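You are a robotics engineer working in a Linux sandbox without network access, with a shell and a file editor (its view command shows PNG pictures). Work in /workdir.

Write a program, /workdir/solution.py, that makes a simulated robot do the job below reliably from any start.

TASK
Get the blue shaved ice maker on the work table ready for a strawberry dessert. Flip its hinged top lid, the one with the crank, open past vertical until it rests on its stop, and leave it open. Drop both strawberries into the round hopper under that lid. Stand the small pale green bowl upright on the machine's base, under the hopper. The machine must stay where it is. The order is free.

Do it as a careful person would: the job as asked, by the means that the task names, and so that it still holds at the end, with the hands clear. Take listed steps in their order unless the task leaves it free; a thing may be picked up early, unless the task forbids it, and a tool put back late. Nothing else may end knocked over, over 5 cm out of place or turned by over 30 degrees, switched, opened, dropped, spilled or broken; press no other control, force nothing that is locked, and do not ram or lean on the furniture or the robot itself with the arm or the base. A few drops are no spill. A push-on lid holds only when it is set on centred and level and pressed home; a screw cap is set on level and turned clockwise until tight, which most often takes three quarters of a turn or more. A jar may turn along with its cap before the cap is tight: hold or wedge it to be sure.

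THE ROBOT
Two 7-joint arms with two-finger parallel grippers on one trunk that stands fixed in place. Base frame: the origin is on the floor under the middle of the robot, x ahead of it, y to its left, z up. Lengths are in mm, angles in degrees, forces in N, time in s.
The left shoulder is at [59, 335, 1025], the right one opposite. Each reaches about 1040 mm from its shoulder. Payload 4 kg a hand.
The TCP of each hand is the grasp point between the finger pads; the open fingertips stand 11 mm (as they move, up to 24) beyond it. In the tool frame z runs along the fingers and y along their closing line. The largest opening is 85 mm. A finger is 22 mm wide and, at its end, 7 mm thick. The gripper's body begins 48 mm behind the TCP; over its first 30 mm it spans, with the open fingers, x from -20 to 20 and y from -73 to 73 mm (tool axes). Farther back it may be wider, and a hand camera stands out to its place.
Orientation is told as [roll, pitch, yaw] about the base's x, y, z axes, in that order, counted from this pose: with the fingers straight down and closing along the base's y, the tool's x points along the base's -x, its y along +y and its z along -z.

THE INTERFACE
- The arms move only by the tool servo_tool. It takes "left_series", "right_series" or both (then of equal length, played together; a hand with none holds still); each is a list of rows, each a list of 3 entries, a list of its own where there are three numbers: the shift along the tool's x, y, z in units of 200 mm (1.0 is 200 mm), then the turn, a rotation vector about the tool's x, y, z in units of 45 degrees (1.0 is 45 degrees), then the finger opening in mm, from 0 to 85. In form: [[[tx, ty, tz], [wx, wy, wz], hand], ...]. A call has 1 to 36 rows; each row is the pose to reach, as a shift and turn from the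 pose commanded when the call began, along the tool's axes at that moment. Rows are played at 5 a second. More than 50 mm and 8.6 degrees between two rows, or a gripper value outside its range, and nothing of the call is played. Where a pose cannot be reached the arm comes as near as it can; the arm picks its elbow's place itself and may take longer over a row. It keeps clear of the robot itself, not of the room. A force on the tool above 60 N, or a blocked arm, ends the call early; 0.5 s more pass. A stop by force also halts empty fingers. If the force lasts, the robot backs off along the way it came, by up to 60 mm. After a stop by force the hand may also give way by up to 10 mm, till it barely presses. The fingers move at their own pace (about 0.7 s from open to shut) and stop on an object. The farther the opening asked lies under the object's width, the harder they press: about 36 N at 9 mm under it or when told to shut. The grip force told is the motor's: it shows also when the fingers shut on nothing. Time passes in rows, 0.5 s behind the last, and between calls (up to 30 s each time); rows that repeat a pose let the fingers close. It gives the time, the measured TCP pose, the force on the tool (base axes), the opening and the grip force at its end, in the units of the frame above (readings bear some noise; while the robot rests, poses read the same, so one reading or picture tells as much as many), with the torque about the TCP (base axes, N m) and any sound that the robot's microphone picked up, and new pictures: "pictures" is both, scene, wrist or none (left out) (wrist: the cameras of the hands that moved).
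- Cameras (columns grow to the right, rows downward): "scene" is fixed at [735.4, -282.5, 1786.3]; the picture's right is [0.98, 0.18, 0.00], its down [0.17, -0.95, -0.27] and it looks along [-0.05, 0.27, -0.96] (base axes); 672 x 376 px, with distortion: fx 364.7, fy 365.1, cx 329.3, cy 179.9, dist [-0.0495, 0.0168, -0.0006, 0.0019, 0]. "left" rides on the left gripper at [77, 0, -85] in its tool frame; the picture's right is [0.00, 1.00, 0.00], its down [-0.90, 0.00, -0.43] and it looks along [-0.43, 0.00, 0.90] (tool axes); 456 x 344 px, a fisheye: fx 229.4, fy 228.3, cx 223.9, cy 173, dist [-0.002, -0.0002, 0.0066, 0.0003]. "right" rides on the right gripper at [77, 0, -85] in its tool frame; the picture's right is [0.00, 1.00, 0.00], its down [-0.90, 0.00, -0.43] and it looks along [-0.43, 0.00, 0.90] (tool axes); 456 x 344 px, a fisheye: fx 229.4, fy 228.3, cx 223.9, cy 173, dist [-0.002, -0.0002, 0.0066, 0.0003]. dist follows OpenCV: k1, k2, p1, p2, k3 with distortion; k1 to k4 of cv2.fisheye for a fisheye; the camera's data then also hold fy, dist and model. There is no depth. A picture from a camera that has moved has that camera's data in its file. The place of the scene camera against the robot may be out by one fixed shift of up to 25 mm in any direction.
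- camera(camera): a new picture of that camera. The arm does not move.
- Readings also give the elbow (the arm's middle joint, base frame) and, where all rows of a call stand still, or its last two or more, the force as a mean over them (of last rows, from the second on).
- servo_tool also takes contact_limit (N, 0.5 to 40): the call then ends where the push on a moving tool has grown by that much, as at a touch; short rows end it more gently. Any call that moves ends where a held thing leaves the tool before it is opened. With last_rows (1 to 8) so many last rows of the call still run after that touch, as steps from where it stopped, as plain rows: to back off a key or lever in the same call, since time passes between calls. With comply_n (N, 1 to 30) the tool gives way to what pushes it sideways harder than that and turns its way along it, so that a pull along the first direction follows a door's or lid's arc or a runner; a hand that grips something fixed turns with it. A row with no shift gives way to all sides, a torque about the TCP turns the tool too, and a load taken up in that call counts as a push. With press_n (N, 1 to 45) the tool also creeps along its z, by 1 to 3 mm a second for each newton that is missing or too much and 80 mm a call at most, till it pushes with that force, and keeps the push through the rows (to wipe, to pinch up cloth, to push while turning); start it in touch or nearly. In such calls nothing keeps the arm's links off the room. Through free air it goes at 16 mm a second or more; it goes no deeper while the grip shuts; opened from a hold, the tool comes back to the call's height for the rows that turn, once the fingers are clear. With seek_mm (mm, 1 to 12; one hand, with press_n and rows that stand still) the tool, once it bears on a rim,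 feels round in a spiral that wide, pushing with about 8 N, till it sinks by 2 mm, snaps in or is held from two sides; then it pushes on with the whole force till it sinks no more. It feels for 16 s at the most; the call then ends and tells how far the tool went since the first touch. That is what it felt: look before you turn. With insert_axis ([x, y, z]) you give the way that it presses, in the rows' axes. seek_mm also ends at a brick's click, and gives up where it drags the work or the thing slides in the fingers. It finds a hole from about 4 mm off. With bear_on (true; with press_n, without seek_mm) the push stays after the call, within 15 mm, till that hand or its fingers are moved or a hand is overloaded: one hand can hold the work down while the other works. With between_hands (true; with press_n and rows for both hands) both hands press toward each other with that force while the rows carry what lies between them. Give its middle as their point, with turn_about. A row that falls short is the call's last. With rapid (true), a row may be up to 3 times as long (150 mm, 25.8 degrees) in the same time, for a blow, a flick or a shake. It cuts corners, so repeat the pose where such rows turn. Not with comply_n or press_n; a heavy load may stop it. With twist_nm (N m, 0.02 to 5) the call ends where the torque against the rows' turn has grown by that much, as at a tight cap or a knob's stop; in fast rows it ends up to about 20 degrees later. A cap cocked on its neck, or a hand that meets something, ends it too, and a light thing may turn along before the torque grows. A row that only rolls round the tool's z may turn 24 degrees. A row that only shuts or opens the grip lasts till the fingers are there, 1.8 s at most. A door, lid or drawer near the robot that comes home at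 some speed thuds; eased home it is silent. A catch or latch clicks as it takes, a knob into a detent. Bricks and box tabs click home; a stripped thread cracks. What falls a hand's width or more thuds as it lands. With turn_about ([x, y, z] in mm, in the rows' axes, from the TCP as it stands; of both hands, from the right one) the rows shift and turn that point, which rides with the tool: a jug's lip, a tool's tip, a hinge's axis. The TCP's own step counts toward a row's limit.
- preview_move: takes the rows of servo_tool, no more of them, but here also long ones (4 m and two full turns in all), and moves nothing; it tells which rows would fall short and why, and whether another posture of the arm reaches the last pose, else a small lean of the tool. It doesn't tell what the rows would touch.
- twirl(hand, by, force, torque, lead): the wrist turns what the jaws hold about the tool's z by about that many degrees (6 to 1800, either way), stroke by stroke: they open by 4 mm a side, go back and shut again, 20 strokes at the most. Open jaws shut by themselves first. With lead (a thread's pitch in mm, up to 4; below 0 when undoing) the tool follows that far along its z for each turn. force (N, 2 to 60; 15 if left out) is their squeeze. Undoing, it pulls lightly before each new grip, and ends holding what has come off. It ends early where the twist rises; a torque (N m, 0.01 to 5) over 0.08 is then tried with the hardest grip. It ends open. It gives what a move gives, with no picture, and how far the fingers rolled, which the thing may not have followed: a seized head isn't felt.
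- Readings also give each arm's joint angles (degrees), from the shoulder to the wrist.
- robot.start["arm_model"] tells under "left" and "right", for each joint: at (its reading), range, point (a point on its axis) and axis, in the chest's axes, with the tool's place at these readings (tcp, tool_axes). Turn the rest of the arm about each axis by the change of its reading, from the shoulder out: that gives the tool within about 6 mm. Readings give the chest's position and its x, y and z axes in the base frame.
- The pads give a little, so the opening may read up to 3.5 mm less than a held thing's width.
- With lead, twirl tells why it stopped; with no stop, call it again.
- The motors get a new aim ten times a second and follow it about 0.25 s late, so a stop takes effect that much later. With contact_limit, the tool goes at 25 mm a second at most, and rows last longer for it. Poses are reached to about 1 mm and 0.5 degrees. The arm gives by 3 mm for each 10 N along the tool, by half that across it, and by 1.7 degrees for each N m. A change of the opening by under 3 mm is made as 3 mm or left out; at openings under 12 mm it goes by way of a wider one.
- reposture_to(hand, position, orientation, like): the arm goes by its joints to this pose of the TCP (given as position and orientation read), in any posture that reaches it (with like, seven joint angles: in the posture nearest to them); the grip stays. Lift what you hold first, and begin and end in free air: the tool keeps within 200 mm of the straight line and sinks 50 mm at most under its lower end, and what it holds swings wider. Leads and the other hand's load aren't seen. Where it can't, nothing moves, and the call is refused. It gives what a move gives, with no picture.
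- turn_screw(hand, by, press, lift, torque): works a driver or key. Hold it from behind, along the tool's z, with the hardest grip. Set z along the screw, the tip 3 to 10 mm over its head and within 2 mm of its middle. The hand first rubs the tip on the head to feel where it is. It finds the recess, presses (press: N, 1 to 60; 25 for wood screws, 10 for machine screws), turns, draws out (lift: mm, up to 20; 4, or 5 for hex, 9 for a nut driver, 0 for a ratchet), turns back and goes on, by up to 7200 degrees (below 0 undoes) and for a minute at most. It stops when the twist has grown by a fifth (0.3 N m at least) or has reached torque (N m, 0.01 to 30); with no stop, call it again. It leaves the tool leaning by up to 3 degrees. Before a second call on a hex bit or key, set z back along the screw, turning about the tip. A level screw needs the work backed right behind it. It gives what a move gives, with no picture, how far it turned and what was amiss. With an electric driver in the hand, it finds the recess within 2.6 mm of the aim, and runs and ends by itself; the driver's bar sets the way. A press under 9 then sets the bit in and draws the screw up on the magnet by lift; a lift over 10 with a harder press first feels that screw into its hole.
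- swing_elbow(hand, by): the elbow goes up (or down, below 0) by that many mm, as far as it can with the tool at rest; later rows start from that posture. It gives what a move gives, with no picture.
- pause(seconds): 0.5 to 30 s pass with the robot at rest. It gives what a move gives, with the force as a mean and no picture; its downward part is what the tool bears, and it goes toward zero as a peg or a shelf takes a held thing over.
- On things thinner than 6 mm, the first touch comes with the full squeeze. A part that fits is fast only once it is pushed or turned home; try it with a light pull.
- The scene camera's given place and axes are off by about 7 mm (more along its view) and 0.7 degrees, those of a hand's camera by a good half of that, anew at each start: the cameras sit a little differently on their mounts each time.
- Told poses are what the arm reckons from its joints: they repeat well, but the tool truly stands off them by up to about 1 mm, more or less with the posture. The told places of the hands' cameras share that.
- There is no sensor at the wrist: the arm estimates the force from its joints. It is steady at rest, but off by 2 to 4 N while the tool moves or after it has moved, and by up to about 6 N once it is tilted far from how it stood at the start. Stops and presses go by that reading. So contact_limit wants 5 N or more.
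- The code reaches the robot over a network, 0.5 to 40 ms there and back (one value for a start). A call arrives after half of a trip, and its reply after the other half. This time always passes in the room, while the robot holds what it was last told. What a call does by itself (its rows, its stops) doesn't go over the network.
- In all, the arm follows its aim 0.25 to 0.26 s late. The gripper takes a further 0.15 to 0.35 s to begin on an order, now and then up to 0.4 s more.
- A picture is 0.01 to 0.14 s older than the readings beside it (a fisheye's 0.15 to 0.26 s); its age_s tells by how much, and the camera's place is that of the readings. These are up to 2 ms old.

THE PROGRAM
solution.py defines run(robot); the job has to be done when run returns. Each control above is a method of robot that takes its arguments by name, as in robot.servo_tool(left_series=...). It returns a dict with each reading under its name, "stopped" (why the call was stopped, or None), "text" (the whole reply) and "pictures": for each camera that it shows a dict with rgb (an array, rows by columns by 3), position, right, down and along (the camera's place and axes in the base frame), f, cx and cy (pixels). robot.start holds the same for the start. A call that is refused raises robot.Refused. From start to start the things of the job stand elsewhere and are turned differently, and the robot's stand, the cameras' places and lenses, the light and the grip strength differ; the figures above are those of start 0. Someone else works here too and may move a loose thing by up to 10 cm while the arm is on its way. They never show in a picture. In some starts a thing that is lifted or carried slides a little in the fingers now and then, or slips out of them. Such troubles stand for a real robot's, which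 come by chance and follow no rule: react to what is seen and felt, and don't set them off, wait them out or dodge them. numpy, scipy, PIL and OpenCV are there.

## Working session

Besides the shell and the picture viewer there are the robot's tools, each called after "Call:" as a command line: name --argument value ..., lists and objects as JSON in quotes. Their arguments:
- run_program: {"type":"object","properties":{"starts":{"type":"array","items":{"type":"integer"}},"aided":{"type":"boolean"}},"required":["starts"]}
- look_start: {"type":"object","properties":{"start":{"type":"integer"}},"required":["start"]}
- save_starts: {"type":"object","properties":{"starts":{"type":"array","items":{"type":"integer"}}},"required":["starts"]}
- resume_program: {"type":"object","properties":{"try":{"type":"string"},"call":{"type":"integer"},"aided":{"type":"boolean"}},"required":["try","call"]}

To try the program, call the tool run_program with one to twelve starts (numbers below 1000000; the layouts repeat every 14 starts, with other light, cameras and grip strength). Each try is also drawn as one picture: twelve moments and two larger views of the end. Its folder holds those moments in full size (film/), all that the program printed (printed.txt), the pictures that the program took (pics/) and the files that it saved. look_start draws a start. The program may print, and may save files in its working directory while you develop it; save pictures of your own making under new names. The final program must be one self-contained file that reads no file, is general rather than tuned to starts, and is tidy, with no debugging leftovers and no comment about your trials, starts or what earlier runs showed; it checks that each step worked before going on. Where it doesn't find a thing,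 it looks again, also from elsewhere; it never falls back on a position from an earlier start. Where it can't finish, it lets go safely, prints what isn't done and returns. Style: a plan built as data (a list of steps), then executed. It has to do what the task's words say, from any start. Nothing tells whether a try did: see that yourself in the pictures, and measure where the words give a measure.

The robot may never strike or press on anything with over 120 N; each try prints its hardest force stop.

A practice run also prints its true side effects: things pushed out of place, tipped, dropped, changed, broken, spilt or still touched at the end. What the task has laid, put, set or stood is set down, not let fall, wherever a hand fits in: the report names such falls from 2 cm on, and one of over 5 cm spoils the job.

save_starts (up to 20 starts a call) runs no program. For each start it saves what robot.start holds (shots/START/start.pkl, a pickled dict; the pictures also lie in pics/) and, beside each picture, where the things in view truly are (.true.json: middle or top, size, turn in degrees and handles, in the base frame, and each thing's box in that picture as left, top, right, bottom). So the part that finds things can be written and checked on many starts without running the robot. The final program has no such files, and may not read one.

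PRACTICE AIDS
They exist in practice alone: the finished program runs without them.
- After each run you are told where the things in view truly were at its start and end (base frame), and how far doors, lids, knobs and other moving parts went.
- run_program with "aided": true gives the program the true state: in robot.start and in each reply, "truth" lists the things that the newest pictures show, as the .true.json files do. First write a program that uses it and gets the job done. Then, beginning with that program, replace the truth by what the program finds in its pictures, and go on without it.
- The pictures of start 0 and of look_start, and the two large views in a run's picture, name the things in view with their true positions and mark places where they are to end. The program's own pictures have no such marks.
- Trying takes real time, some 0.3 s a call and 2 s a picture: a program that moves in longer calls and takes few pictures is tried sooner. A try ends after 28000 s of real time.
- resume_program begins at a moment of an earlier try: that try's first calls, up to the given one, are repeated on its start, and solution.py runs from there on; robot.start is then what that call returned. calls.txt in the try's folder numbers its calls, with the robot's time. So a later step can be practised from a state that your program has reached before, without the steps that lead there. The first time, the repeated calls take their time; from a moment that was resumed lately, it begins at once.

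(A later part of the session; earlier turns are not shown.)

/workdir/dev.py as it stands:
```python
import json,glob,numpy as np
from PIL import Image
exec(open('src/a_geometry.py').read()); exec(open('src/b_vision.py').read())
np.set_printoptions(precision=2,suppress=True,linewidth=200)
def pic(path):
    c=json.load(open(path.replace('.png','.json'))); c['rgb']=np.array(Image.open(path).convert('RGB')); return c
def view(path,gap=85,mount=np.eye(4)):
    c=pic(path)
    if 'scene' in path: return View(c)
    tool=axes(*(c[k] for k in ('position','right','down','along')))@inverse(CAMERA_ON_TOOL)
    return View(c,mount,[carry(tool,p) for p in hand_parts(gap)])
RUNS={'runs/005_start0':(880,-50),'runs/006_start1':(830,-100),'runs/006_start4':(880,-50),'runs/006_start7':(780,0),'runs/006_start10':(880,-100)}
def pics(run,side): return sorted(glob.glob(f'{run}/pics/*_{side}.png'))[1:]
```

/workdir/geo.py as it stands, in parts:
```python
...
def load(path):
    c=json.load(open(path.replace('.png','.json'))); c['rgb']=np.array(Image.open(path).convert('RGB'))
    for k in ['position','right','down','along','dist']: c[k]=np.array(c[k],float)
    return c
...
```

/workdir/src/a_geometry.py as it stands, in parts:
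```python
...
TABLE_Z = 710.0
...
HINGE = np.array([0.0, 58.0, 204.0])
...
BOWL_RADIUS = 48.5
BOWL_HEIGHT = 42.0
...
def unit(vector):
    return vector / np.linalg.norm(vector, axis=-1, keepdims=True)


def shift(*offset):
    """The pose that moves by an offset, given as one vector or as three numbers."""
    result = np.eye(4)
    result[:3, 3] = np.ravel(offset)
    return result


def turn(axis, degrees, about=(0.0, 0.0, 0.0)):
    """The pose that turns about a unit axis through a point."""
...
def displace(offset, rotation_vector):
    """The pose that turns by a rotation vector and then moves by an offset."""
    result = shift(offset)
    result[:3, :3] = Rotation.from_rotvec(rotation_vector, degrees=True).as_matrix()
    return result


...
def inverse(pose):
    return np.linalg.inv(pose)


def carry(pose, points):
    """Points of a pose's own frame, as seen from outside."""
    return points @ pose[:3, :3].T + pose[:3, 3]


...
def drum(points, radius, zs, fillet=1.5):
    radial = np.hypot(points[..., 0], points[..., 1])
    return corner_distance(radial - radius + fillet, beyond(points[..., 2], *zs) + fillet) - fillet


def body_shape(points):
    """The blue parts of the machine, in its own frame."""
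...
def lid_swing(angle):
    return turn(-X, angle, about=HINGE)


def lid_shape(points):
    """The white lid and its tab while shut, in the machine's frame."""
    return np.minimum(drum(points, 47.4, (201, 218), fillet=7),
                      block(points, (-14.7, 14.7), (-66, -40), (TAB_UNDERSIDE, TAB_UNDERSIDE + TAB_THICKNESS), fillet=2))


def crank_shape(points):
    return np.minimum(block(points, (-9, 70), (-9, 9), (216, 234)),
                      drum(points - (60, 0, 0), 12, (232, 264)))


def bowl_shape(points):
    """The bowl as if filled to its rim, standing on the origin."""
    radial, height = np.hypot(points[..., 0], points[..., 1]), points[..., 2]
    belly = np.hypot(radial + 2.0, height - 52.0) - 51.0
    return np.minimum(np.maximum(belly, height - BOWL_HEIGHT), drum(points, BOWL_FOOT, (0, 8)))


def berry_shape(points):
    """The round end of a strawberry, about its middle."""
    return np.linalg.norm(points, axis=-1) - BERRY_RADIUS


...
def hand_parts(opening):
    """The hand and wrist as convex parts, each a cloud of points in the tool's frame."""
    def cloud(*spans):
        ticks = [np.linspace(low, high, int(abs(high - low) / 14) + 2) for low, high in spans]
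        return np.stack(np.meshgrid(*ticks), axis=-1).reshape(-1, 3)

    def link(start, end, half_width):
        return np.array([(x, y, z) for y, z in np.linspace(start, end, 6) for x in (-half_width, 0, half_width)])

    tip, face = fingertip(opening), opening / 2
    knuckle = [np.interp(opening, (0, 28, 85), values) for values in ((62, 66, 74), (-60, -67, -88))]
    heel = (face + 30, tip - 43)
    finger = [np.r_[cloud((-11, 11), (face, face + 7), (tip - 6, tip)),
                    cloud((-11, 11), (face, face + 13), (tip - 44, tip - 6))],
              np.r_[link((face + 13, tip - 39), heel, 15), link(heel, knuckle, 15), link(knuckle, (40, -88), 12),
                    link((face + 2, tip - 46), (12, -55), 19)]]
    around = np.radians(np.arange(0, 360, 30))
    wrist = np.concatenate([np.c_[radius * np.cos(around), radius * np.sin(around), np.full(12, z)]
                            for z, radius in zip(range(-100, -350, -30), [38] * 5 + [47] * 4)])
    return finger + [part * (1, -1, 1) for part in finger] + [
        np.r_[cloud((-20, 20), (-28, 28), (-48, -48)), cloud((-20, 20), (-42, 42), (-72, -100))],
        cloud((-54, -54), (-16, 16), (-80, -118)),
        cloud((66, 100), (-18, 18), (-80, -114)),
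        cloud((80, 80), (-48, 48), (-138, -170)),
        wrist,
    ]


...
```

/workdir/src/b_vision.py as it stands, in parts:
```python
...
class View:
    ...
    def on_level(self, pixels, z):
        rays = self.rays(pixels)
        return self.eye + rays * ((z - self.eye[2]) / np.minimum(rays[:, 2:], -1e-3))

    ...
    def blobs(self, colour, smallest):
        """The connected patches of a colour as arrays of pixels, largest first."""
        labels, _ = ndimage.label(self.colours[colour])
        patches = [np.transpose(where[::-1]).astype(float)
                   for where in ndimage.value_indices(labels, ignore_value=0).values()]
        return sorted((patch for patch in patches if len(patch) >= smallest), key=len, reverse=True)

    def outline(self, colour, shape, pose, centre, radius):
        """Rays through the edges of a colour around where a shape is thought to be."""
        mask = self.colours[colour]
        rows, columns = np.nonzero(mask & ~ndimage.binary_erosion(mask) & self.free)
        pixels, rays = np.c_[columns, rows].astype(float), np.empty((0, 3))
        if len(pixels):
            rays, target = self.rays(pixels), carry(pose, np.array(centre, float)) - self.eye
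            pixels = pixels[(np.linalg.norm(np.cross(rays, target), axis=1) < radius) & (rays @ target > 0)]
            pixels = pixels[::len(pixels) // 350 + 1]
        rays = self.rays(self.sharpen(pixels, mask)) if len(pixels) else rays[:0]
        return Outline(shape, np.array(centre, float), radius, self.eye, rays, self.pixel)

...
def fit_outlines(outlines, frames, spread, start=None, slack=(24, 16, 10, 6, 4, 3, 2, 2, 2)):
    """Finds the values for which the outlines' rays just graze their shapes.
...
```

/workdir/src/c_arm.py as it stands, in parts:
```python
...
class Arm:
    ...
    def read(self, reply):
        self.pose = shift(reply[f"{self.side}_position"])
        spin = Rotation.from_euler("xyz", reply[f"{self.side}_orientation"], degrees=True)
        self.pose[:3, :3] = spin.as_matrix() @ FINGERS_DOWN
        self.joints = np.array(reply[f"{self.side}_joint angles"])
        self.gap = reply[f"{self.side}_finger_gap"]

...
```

View /workdir/pics/m.png

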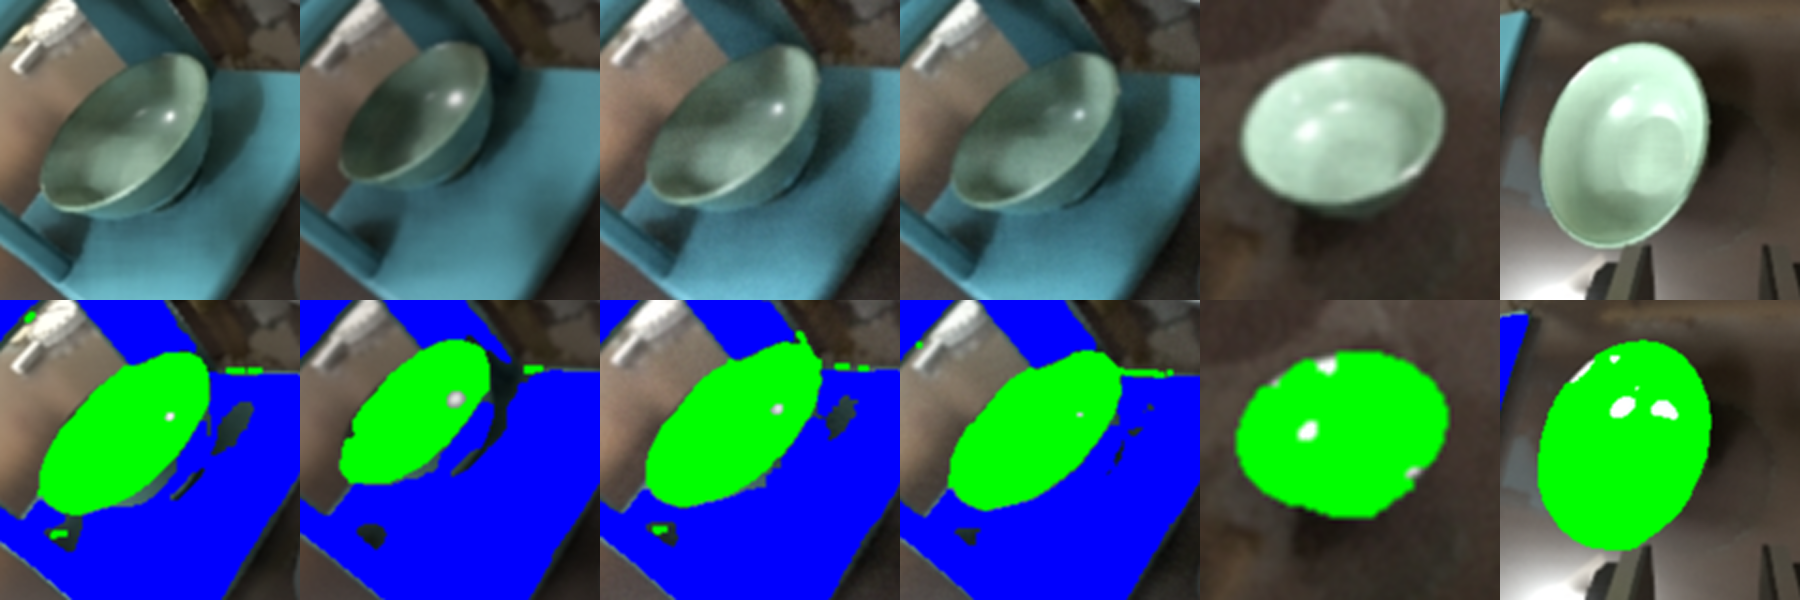

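```bash
cd /workdir; python - <<'E'
s=open('src/a_geometry.py').read()
a=s.index('def bowl_shape'); b=s.index('def berry_shape')
s=s[:a]+'''def bowl_shape(points):
    """The room that the bowl takes up, standing on the origin."""
    return drum(points, BOWL_RADIUS, (0, BOWL_HEIGHT))


def rim_shape(points):
    """The bowl's rim, as a disc."""
    return drum(points, BOWL_RADIUS, (BOWL_HEIGHT - 3, BOWL_HEIGHT))


'''+s[b:]
open('src/a_geometry.py','w').write(s)
E
cat > src/b2_find.py <<'E'


# ---------------------------------------------------------------- finding things

Machine = namedtuple("Machine", "pose lid")


def machine_shape(machine, points):
    """Signed distance from points of the base frame to the whole machine."""
    local = carry(inverse(machine.pose), points)
    top = carry(lid_swing(-machine.lid), local)
    return np.minimum.reduce([body_shape(local), lid_shape(top), crank_shape(top)])


def fit_machine(views, guess, spread, **options):
    """Refines a guess of the machine. The spread is that of x, y, yaw and lid angle, and
    of the shift and turn by which the views' camera sits off its mount."""
    def unpack(values):
        return (Machine(guess.pose @ shift(*values[:2], 0) @ turn(Z, values[2]), guess.lid + values[3]),
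                displace(values[4:7], values[7:]))

    def frames(values):
        machine, mount = unpack(values)
        parts = inverse(machine.pose), inverse(machine.pose @ lid_swing(machine.lid))
        return [part @ view.pose @ mount @ inverse(view.pose) for view in views for part in parts]

    outlines = [outline for view in views for outline in (
        view.outline("blue", body_shape, guess.pose, (0, 0, 105), 170),
        view.outline("white", lid_shape, guess.pose @ lid_swing(guess.lid), (0, -8, 210), 80))]
    fit = fit_outlines(outlines, frames, np.repeat(spread, (2, 1, 1, 3, 3)), **options)
    return (*unpack(fit.values), fit)


def find_machine(view):
    """The machine with its lid shut, as far as one picture tells, or None."""
    found = []
    for patch in view.blobs("blue", 400)[:2]:
        x, y, _ = view.on_level(patch.mean(axis=0), TABLE_Z + 90)[0]
        for yaw in range(0, 360, 45):
            guess = Machine(shift(x, y, TABLE_Z) @ turn(Z, yaw), 0.0)
            machine, _, fit = fit_machine([view], guess, (40, 25, 0.1, 8, 0.1), slack=(16, 12, 8, 6, 4, 3, 2))
            found.append((fit.support, fit.share, machine))
    support, share, machine = max(found, key=lambda entry: entry[0], default=(0, 0, None))
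    return machine, support, share, sorted(f[0] for f in found)
E
sed -i "s#exec(open('src/b_vision.py').read())#exec(open('src/b_vision.py').read()); exec(open('src/b2_find.py').read())#" dev.py
cat > t.py <<'E'
from dev import *
import time
for s in range(20):
    T=json.load(open(f'shots/{s}/pics/000_scene.true.json'))['things']
    tr=[t for t in T if t['name']=='ice hopper lid'][0]['pivot']-HINGE
    t=time.time(); m,su,sh,al=find_machine(view(f'shots/{s}/pics/000_scene.png'))
    print(s,m.pose[:3,3]-tr,round(np.degrees(np.arctan2(m.pose[1,0],m.pose[0,0])),1),su,round(sh,2),al[-8:],round(time.time()-t,1))
E
python t.py
```

```text
0 [ -6.37 -13.29   0.  ] 0.3 315 0.64 [72, 76, 87, 95, 151, 158, 210, 315] 0.5
1 [-13.39  -7.55   0.  ] 0.4 152 0.5 [51, 59, 60, 64, 68, 94, 100, 152] 0.4
2 [-50.06   8.37   0.  ] 3.1 87 0.19 [42, 47, 55, 57, 58, 58, 66, 87] 0.4
3 [-16.03  -4.25   0.  ] 91.6 112 0.29 [39, 43, 45, 56, 58, 85, 103, 112] 0.4
4 [-20.23  20.08   0.  ] 45.7 69 0.15 [40, 41, 44, 50, 52, 53, 61, 69] 0.4
5 [-18.57   0.     0.  ] 90.8 166 0.32 [58, 60, 67, 78, 89, 124, 151, 166] 0.5
6 [-3.94 -6.39  0.  ] -0.3 212 0.61 [67, 68, 73, 79, 115, 120, 142, 212] 0.4
7 [-24.   -11.08   0.  ] 10.6 79 0.24 [43, 53, 62, 63, 66, 69, 70, 79] 0.4
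8 [-3.43  2.91  0.  ] 1.0 168 0.5 [60, 66, 79, 95, 95, 104, 141, 168] 0.4
9 [  0.26 -10.25   0.  ] -0.4 260 0.62 [69, 79, 81, 84, 111, 133, 140, 260] 0.5
10 [-6.67 -9.16  0.  ] 89.7 160 0.39 [56, 70, 85, 97, 102, 114, 133, 160] 0.5
11 [-26.22  -0.55   0.  ] 3.6 179 0.36 [49, 61, 68, 69, 78, 165, 173, 179] 0.5
12 [-5.05  4.82  0.  ] 1.2 192 0.49 [75, 75, 82, 94, 101, 130, 151, 192] 0.5
13 [-27.93  -6.04   0.  ] 91.1 151 0.31 [52, 61, 66, 66, 66, 90, 142, 151] 0.5
14 [-18.95   4.6    0.  ] 91.3 120 0.24 [45, 47, 48, 51, 88, 92, 114, 120] 0.5
15 [-45.33  20.3    0.  ] 4.0 72 0.17 [34, 48, 48, 57, 59, 60, 62, 72] 0.4
16 [-5.89  6.07  0.  ] 179.3 142 0.33 [39, 50, 51, 54, 77, 82, 128, 142] 0.4
17 [-8.78  6.8   0.  ] -0.2 149 0.34 [32, 41, 42, 44, 57, 98, 109, 149] 0.4
18 [1.18 6.23 0.  ] -0.2 262 0.55 [82, 91, 102, 115, 161, 184, 212, 262] 0.4
19 [ -1.85 -17.33   0.  ] 92.9 171 0.43 [66, 68, 75, 78, 81, 141, 168, 171] 0.4
```

```bash
cd /workdir; python - <<'E'
s=open('src/b_vision.py').read()
s=s.replace('''        mask = self.colours[colour]
        rows, columns = np.nonzero(mask & ~ndimage.binary_erosion(mask) & self.free)
''','''        mask = ndimage.binary_fill_holes(self.colours[colour])
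        edge = mask & ~ndimage.binary_erosion(mask) & self.free
        for cover in covered_by:
            edge &= ~ndimage.binary_dilation(self.colours[cover], iterations=4)
        rows, columns = np.nonzero(edge)
''').replace("def outline(self, colour, shape, pose, centre, radius):","def outline(self, colour, shape, pose, centre, radius, covered_by=()):")
open('src/b_vision.py','w').write(s)
s=open('src/b2_find.py').read()
s=s.replace('(0, 0, 105), 170)','(0, 0, 105), 170, covered_by=("white", "green"))')
s=s.replace('''        x, y, _ = view.on_level(patch.mean(axis=0), TABLE_Z + 90)[0]
''','''        corners = view.on_level(cv2.convexHull(patch.astype(np.float32)), TABLE_Z + 80)
        (x, y), _ = cv2.minEnclosingCircle(corners[:, :2].astype(np.float32))
''').replace("range(0, 360, 45)","range(0, 360, 30)").replace("slack=(16, 12, 8, 6, 4, 3, 2)","slack=(30, 20, 14, 10, 6, 4, 3, 2)")
s=s.replace("return machine, support, share, sorted(f[0] for f in found)","return machine, support, share, sorted((f[0],round(np.degrees(np.arctan2(f[2].pose[1,0],f[2].pose[0,0])))) for f in found),(x,y)")
open('src/b2_find.py','w').write(s)
E
cat > t.py <<'E'
from dev import *
import time
def rep(n,v,tr):
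    t=time.time(); m,su,sh,al,xy=find_machine(v)
    print(n,np.round(xy-tr[:2]),(m.pose[:3,3]-tr)[:2].round(),round(np.degrees(np.arctan2(m.pose[1,0],m.pose[0,0])),1),su,round(sh,2),[a for a in al if abs(a[1])>10][-1:],round(time.time()-t,1))
for s in range(20):
    T=json.load(open(f'shots/{s}/pics/000_scene.true.json'))['things']
    tr=[t for t in T if t['name']=='ice hopper lid'][0]['pivot']-HINGE
    rep(s,view(f'shots/{s}/pics/000_scene.png'),tr)
for run,xy in RUNS.items():
    for side in ('left','right'):
        for f in pics(run,side)[:3]: rep(f[5:],view(f),np.r_[xy,710])
E
python t.py
```

```text
0 [-19. -13.] [ -7. -12.] 0.2 313 0.82 [(192, 91)] 0.9
1 [-16.   2.] [-14. -11.] 0.5 219 0.86 [(155, -89)] 0.7
2 [-40.  15.] [-29.   5.] 0.8 302 0.7 [(193, 91)] 0.8
3 [-10.  -2.] [-5. -0.] 0.9 314 0.67 [(204, 91)] 0.9
4 [-16.  19.] [-7.  1.] -3.3 169 0.42 [(146, -89)] 1.0
5 [-12.   2.] [-5.  5.] 0.3 307 0.72 [(201, 90)] 1.0
6 [ -0. -10.] [-2. -5.] -0.3 335 0.82 [(196, 180)] 1.0
7 [-24.  -4.] [-12.   6.] 0.4 287 0.75 [(187, 91)] 0.9
8 [1. 2.] [-0.  3.] 0.2 307 0.75 [(211, -179)] 1.0
9 [  3. -11.] [  2. -11.] -0.4 257 0.78 [(200, 179)] 1.0
10 [-5. -8.] [-1. -6.] -0.9 243 0.72 [(152, 179)] 0.9
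11 [-21.   0.] [-14.   4.] -0.1 336 0.83 [(187, 90)] 0.8
12 [-2.  5.] [0. 5.] -0.1 239 0.75 [(165, -90)] 0.7
13 [-23.  -4.] [-17.  -2.] 0.6 275 0.69 [(191, 91)] 0.8
14 [3. 9.] [8. 8.] 0.5 309 0.73 [(197, -179)] 0.9
15 [-35.  28.] [-22.  14.] -0.3 293 0.87 [(175, -179)] 0.9
16 [2. 6.] [5. 4.] -0.3 273 0.73 [(202, 180)] 0.9
17 [-1.  7.] [-2.  6.] -0.3 419 0.79 [(256, 180)] 1.0
18 [4. 6.] [2. 8.] -0.1 273 0.73 [(208, 91)] 1.1
19 [ -7. -15.] [ -3. -15.] -0.5 173 0.55 [(169, 91)] 1.0
005_start0/pics/011_left.png [15.  7.] [ 4. -3.] -0.1 325 0.76 [(192, -91)] 0.8
005_start0/pics/016_left.png [95. 44.] [69. 40.] -169.3 76 0.21 [(76, -169)] 0.7
005_start0/pics/021_left.png [  2. -28.] [ 4. -6.] 0.0 328 0.63 [(189, 90)] 0.7
005_start0/pics/029_right.png [11.  9.] [-1. -0.] -0.3 397 0.76 [(182, -90)] 0.8
005_start0/pics/033_right.png [-13.  20.] [-2.  0.] -0.1 364 0.64 [(181, 89)] 0.9
005_start0/pics/039_right.png [106.  95.] [41. 68.] 129.7 78 0.33 [(78, 130)] 0.7
006_start1/pics/011_left.png [ 9. 14.] [-1.  2.] 0.4 333 0.74 [(195, -180)] 0.8
006_start1/pics/016_left.png [52. 34.] [21. 31.] 121.7 87 0.17 [(87, 122)] 0.9
006_start1/pics/021_left.png [ -0. -12.] [-2. -0.] 0.1 338 0.65 [(192, -180)] 0.9
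006_start1/pics/029_right.png [-10.  28.] [-3.  4.] -0.0 372 0.75 [(274, -87)] 1.0
006_start1/pics/033_right.png [-13.  14.] [-5.  2.] 0.3 385 0.62 [(228, -89)] 1.0
006_start1/pics/038_right.png [85. 76.] [40. 56.] -145.8 79 0.26 [(79, -146)] 0.7
006_start4/pics/011_left.png [14. 10.] [ 4. -1.] -0.4 327 0.74 [(165, 90)] 0.7
006_start4/pics/016_left.png [54. 29.] [40. 10.] 6.9 75 0.15 [(74, 119)] 0.7
006_start4/pics/021_left.png [  5. -16.] [ 4. -3.] -0.3 344 0.65 [(198, 180)] 0.8
006_start4/pics/029_right.png [-9. 20.] [-1. -1.] 0.2 378 0.74 [(227, -85)] 0.8
006_start4/pics/033_right.png [-9.  6.] [ 0. -1.] 0.3 338 0.63 [(125, 90)] 0.8
006_start4/pics/038_right.png [68. 66.] [42. 54.] -145.1 95 0.33 [(95, -145)] 0.7
006_start7/pics/011_left.png [9. 7.] [-3. -3.] -0.6 331 0.75 [(171, 89)] 0.8
006_start7/pics/016_left.png [46. 27.] [22. 25.] -150.1 75 0.16 [(75, -150)] 0.8
006_start7/pics/021_left.png [  9. -20.] [-1. -2.] -0.2 346 0.67 [(184, 180)] 0.8
006_start7/pics/029_right.png [-4. 24.] [0. 1.] -0.5 368 0.76 [(160, 90)] 0.9
006_start7/pics/033_right.png [-6. 14.] [-1. -3.] -0.5 428 0.67 [(234, 180)] 0.8
006_start7/pics/038_right.png [81. 73.] [37. 54.] 120.7 96 0.34 [(96, 121)] 0.6
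006_start10/pics/011_left.png [14. 13.] [1. 3.] -0.3 337 0.72 [(199, 180)] 0.7
006_start10/pics/016_left.png [61. 34.] [23. 31.] 120.7 68 0.14 [(68, 121)] 0.8
006_start10/pics/021_left.png [  8. -11.] [-1.  3.] -0.4 349 0.69 [(203, 179)] 0.8
006_start10/pics/029_right.png [13.  9.] [-0. -1.] 0.2 397 0.77 [(191, -89)] 0.8
006_start10/pics/033_right.png [-10.  14.] [-2. -1.] 0.4 399 0.6 [(224, -179)] 0.8
006_start10/pics/038_right.png [73. 68.] [29. 57.] -133.5 91 0.32 [(91, -134)] 0.7
```

```bash
cd /workdir; cat > t.py <<'E'
from dev import *
import time,pickle
mounts=pickle.load(open('mounts.pkl','rb'))
rng=np.random.default_rng(0)
for run,xy in RUNS.items():
    for side in ('left','right'):
        V=[view(f) for f in pics(run,side)[:3]]
        t=time.time()
        g=find_machine(V[0])[0]
        m,mt,fit=fit_machine(V,g,(15,3,0.1,3,0.35))
        m,mt,fit=fit_machine(V,m,(15,3,0.1,3,0.35),slack=(4,3,2,2,2))
        print(run[5:],side,(m.pose[:2,3]-xy).round(1),round(np.degrees(np.arctan2(m.pose[1,0],m.pose[0,0])),2),fit.values[4:],'d',fit.values[4:]-mounts[(run,side)],fit.support,round(fit.share,2),round(time.time()-t,1))
E
python t.py
```

```text
005_start0 left [-0.1 -0.3] 0.03 [-0.04  1.63 -3.81 -0.37 -0.24 -0.08] d [-0.91  0.78 -0.21  0.12  0.18 -0.07] 977 0.72 0.9
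005_start0 right [-0.4 -0.5] 0.03 [ 0.93 -0.45  0.39  0.2  -0.05 -0.14] d [ 0.52  0.57 -0.88  0.07 -0.04 -0.09] 1175 0.69 1.0
006_start1 left [-0.9 -0.1] 0.22 [ 1.02  0.05 -0.5   0.33  0.06  0.19] d [ 0.14  0.91 -0.35  0.07  0.05 -0.15] 1069 0.67 1.0
006_start1 right [-0.8  0.1] 0.25 [ 4.34  1.02  3.88  0.42  0.03 -0.12] d [ 0.9  -0.64 -1.28 -0.17 -0.15 -0.03] 1125 0.68 1.1
006_start4 left [ 1.2 -0.2] 0.04 [-0.78 -0.03 -5.02 -0.15  0.11 -0.39] d [-0.54 -0.04  0.13  0.14  0.09 -0.  ] 1062 0.69 1.0
006_start4 right [ 0.9 -1.2] 0.1 [-0.51 -1.86  0.53 -0.12  0.04  0.25] d [ 0.77 -0.91 -0.77  0.07 -0.05 -0.08] 1171 0.68 0.9
006_start7 left [-0.9  0.4] 0.0 [-4.93 -0.59  2.09 -0.21  0.07 -0.57] d [-0.11  1.38 -0.27  0.1   0.03 -0.07] 1092 0.72 1.0
006_start7 right [1.8 0.6] -0.09 [ 0.53 -1.04  8.97 -0.4  -0.03 -0.26] d [ 0.02 -1.4   1.71 -0.02 -0.07  0.11] 1174 0.74 1.2
006_start10 left [ 1.  -0.8] -0.03 [ 2.94  0.85  3.42  0.24 -0.06 -0.26] d [-0.68 -0.55  0.46  0.07  0.2   0.01] 1086 0.7 1.2
006_start10 right [-1.3  1.3] 0.33 [-0.91  1.77  4.67  0.05 -0.04  0.08] d [ 1.63  1.   -1.51 -0.03 -0.34 -0.03] 1227 0.67 1.0
```

```bash
cd /workdir; cat > t.py <<'E'
from dev import *
import time,pickle
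mounts=pickle.load(open('mounts.pkl','rb'))
def truth(s):
    T={}
    for c in ['scene','left','right']:
        for t in json.load(open(f'shots/{s}/pics/000_{c}.true.json'))['things']: T[(t['name'],tuple(t.get('centre',t.get('top'))))]=t
    return np.array([k[1] for k in T if k[0]=='strawberry']),np.array([t['pivot']-HINGE for k,t in T.items() if k[0]=='ice hopper lid'][0])
items=[]
for s in range(20):
    for c in ('scene','left','right'): items.append((s,c,view(f'shots/{s}/pics/000_{c}.png'),0))
for run in RUNS:
    s=int(run.split('start')[1])
    for side in ('left','right'):
        m=mounts[(run,side)]
        for f in pics(run,side)[:3]: items.append((s,'survey',view(f,85,displace(m[:3],m[3:])),0))
G={}
for s,c,v,lid in items:
    B,M=truth(s); mach=Machine(shift(M),lid)
    for patch in v.blobs('red',9):
        rays=v.rays(patch); ray=unit(rays.mean(0))
        if ray[2]>-.1: continue
        d=(724-v.eye[2])/ray[2]; p=v.eye+ray*d
        if not(500<p[0]<1100 and abs(p[1])<700): continue
        ev=2*np.sqrt(np.linalg.eigvalsh(np.cov(rays.T))[1:])*d
        fill=len(patch)/(4*np.pi*np.sqrt(np.linalg.det(np.cov(patch.T))))
        los=machine_shape(mach,np.linspace(v.eye,p,80)).min()
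        e=np.linalg.norm((B-p)[:,:2],axis=1).min()
        G.setdefault((c=='scene',e<40),[]).append([s,len(patch),*ev,fill,los,e,d,*(p-M)[:2]])
for k,g in G.items():
    g=np.array(g); print('scene',k[0],'true',k[1],len(g))
    if k[1]:
        print(np.percentile(g,[0,5,25,50,75,95,100],axis=0).round(1)); print(g[(g[:,2]<10.5)].round(1))
    else: print(g[(g[:,2]>7)&(g[:,3]<20)&(g[:,5]>0)].round(1))
E
python t.py
```

```text
scene True true False 49
[[   2.   103.    14.6   14.8    1.   363.1   46.5 1315.9   32.1  505.4]
 [  15.    99.    12.6   18.8    1.     1.4  211.2 1349.9  154.5  -31.4]]
scene True true True 40
[[   0.     9.     5.1    5.1    1.    -0.9    2.5 1086.  -166.3   18.9]
 [   1.    30.9   11.    11.     1.    17.1    2.6 1092.2 -149.9  113.3]
 [   5.    66.5   13.1   14.5    1.    55.1    8.3 1122.2 -103.1  151.6]
 [   9.5   86.    13.9   14.8    1.    89.4   12.8 1205.6  -39.7  201.7]
 [  14.2  110.2   14.4   15.2    1.   146.2   21.2 1261.9   35.7  263.3]
 [  18.   138.    15.2   15.6    1.   328.4   33.5 1332.9   77.6  455.6]
 [  19.   141.    15.4   16.5    1.   357.2   37.6 1361.5   94.8  510.7]]
[[   7.     9.     5.1    5.2    1.    15.8   20.3 1171.1  -13.   181. ]
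 [   7.     9.     5.1    5.1    1.    19.8   27.5 1164.7  -21.1  169.5]]
scene False true True 101
[[   0.    18.     3.2    5.7    1.     5.9    0.3  316.8 -167.2   18.3]
 [   0.    37.     8.2   12.     1.     8.9    1.1  351.4 -149.7   24.5]
 [   4.    60.    12.7   14.4    1.    39.3    2.7  452.4 -101.5  130.8]
 [   7.    81.    13.9   15.2    1.    72.9    5.   671.   -36.1  169.9]
 [  11.   118.    14.6   16.     1.   153.     8.3  767.4   48.5  254.2]
 [  18.   254.    15.9   17.5    1.   296.7   13.9  889.3  106.2  477.2]
 [  19.   301.    16.6   18.8    1.   326.4   18.2 1052.2  117.7  519.4]]
[[   5.    18.     6.9    9.7    1.   111.    10.   783.5 -147.9  169.7]
 [   8.    48.     9.9   12.     1.    72.9    6.7  641.4 -143.2  116.6]
 [  14.    25.     8.8   11.9    1.   189.7   11.3  840.6 -149.7  264.2]
 [  15.    37.    10.1   14.2    1.   307.7    7.3  805.3  117.7  478.2]
 [  18.    36.     9.7   14.7    1.    14.1    4.5  822.7   53.7  153.4]
 [   0.    53.     3.8   10.2    1.   128.7   13.4  370.  -141.6  243.6]
 [   0.    46.     4.     7.3    1.    40.2    9.8  328.3  -62.5  124.6]
 [   0.   117.     8.2   14.1    1.    22.9    5.3  401.3  -51.6  135.1]
 [   4.    63.     6.6   12.3    1.    39.4    6.3  455.7   55.7  152.7]
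 [   4.    92.     8.8   13.4    1.     6.1    4.2  452.4  -70.7  125.9]
 [   4.    95.     8.4   13.8    1.     6.8    6.   445.8  -74.9  120.6]
 [   7.    29.     3.2    5.7    1.    39.3   11.   328.2 -118.6   30.4]
 [  10.   109.    10.1   14.     1.    68.     2.   469.2   61.8  215.9]]
scene False true False 63
[]
```

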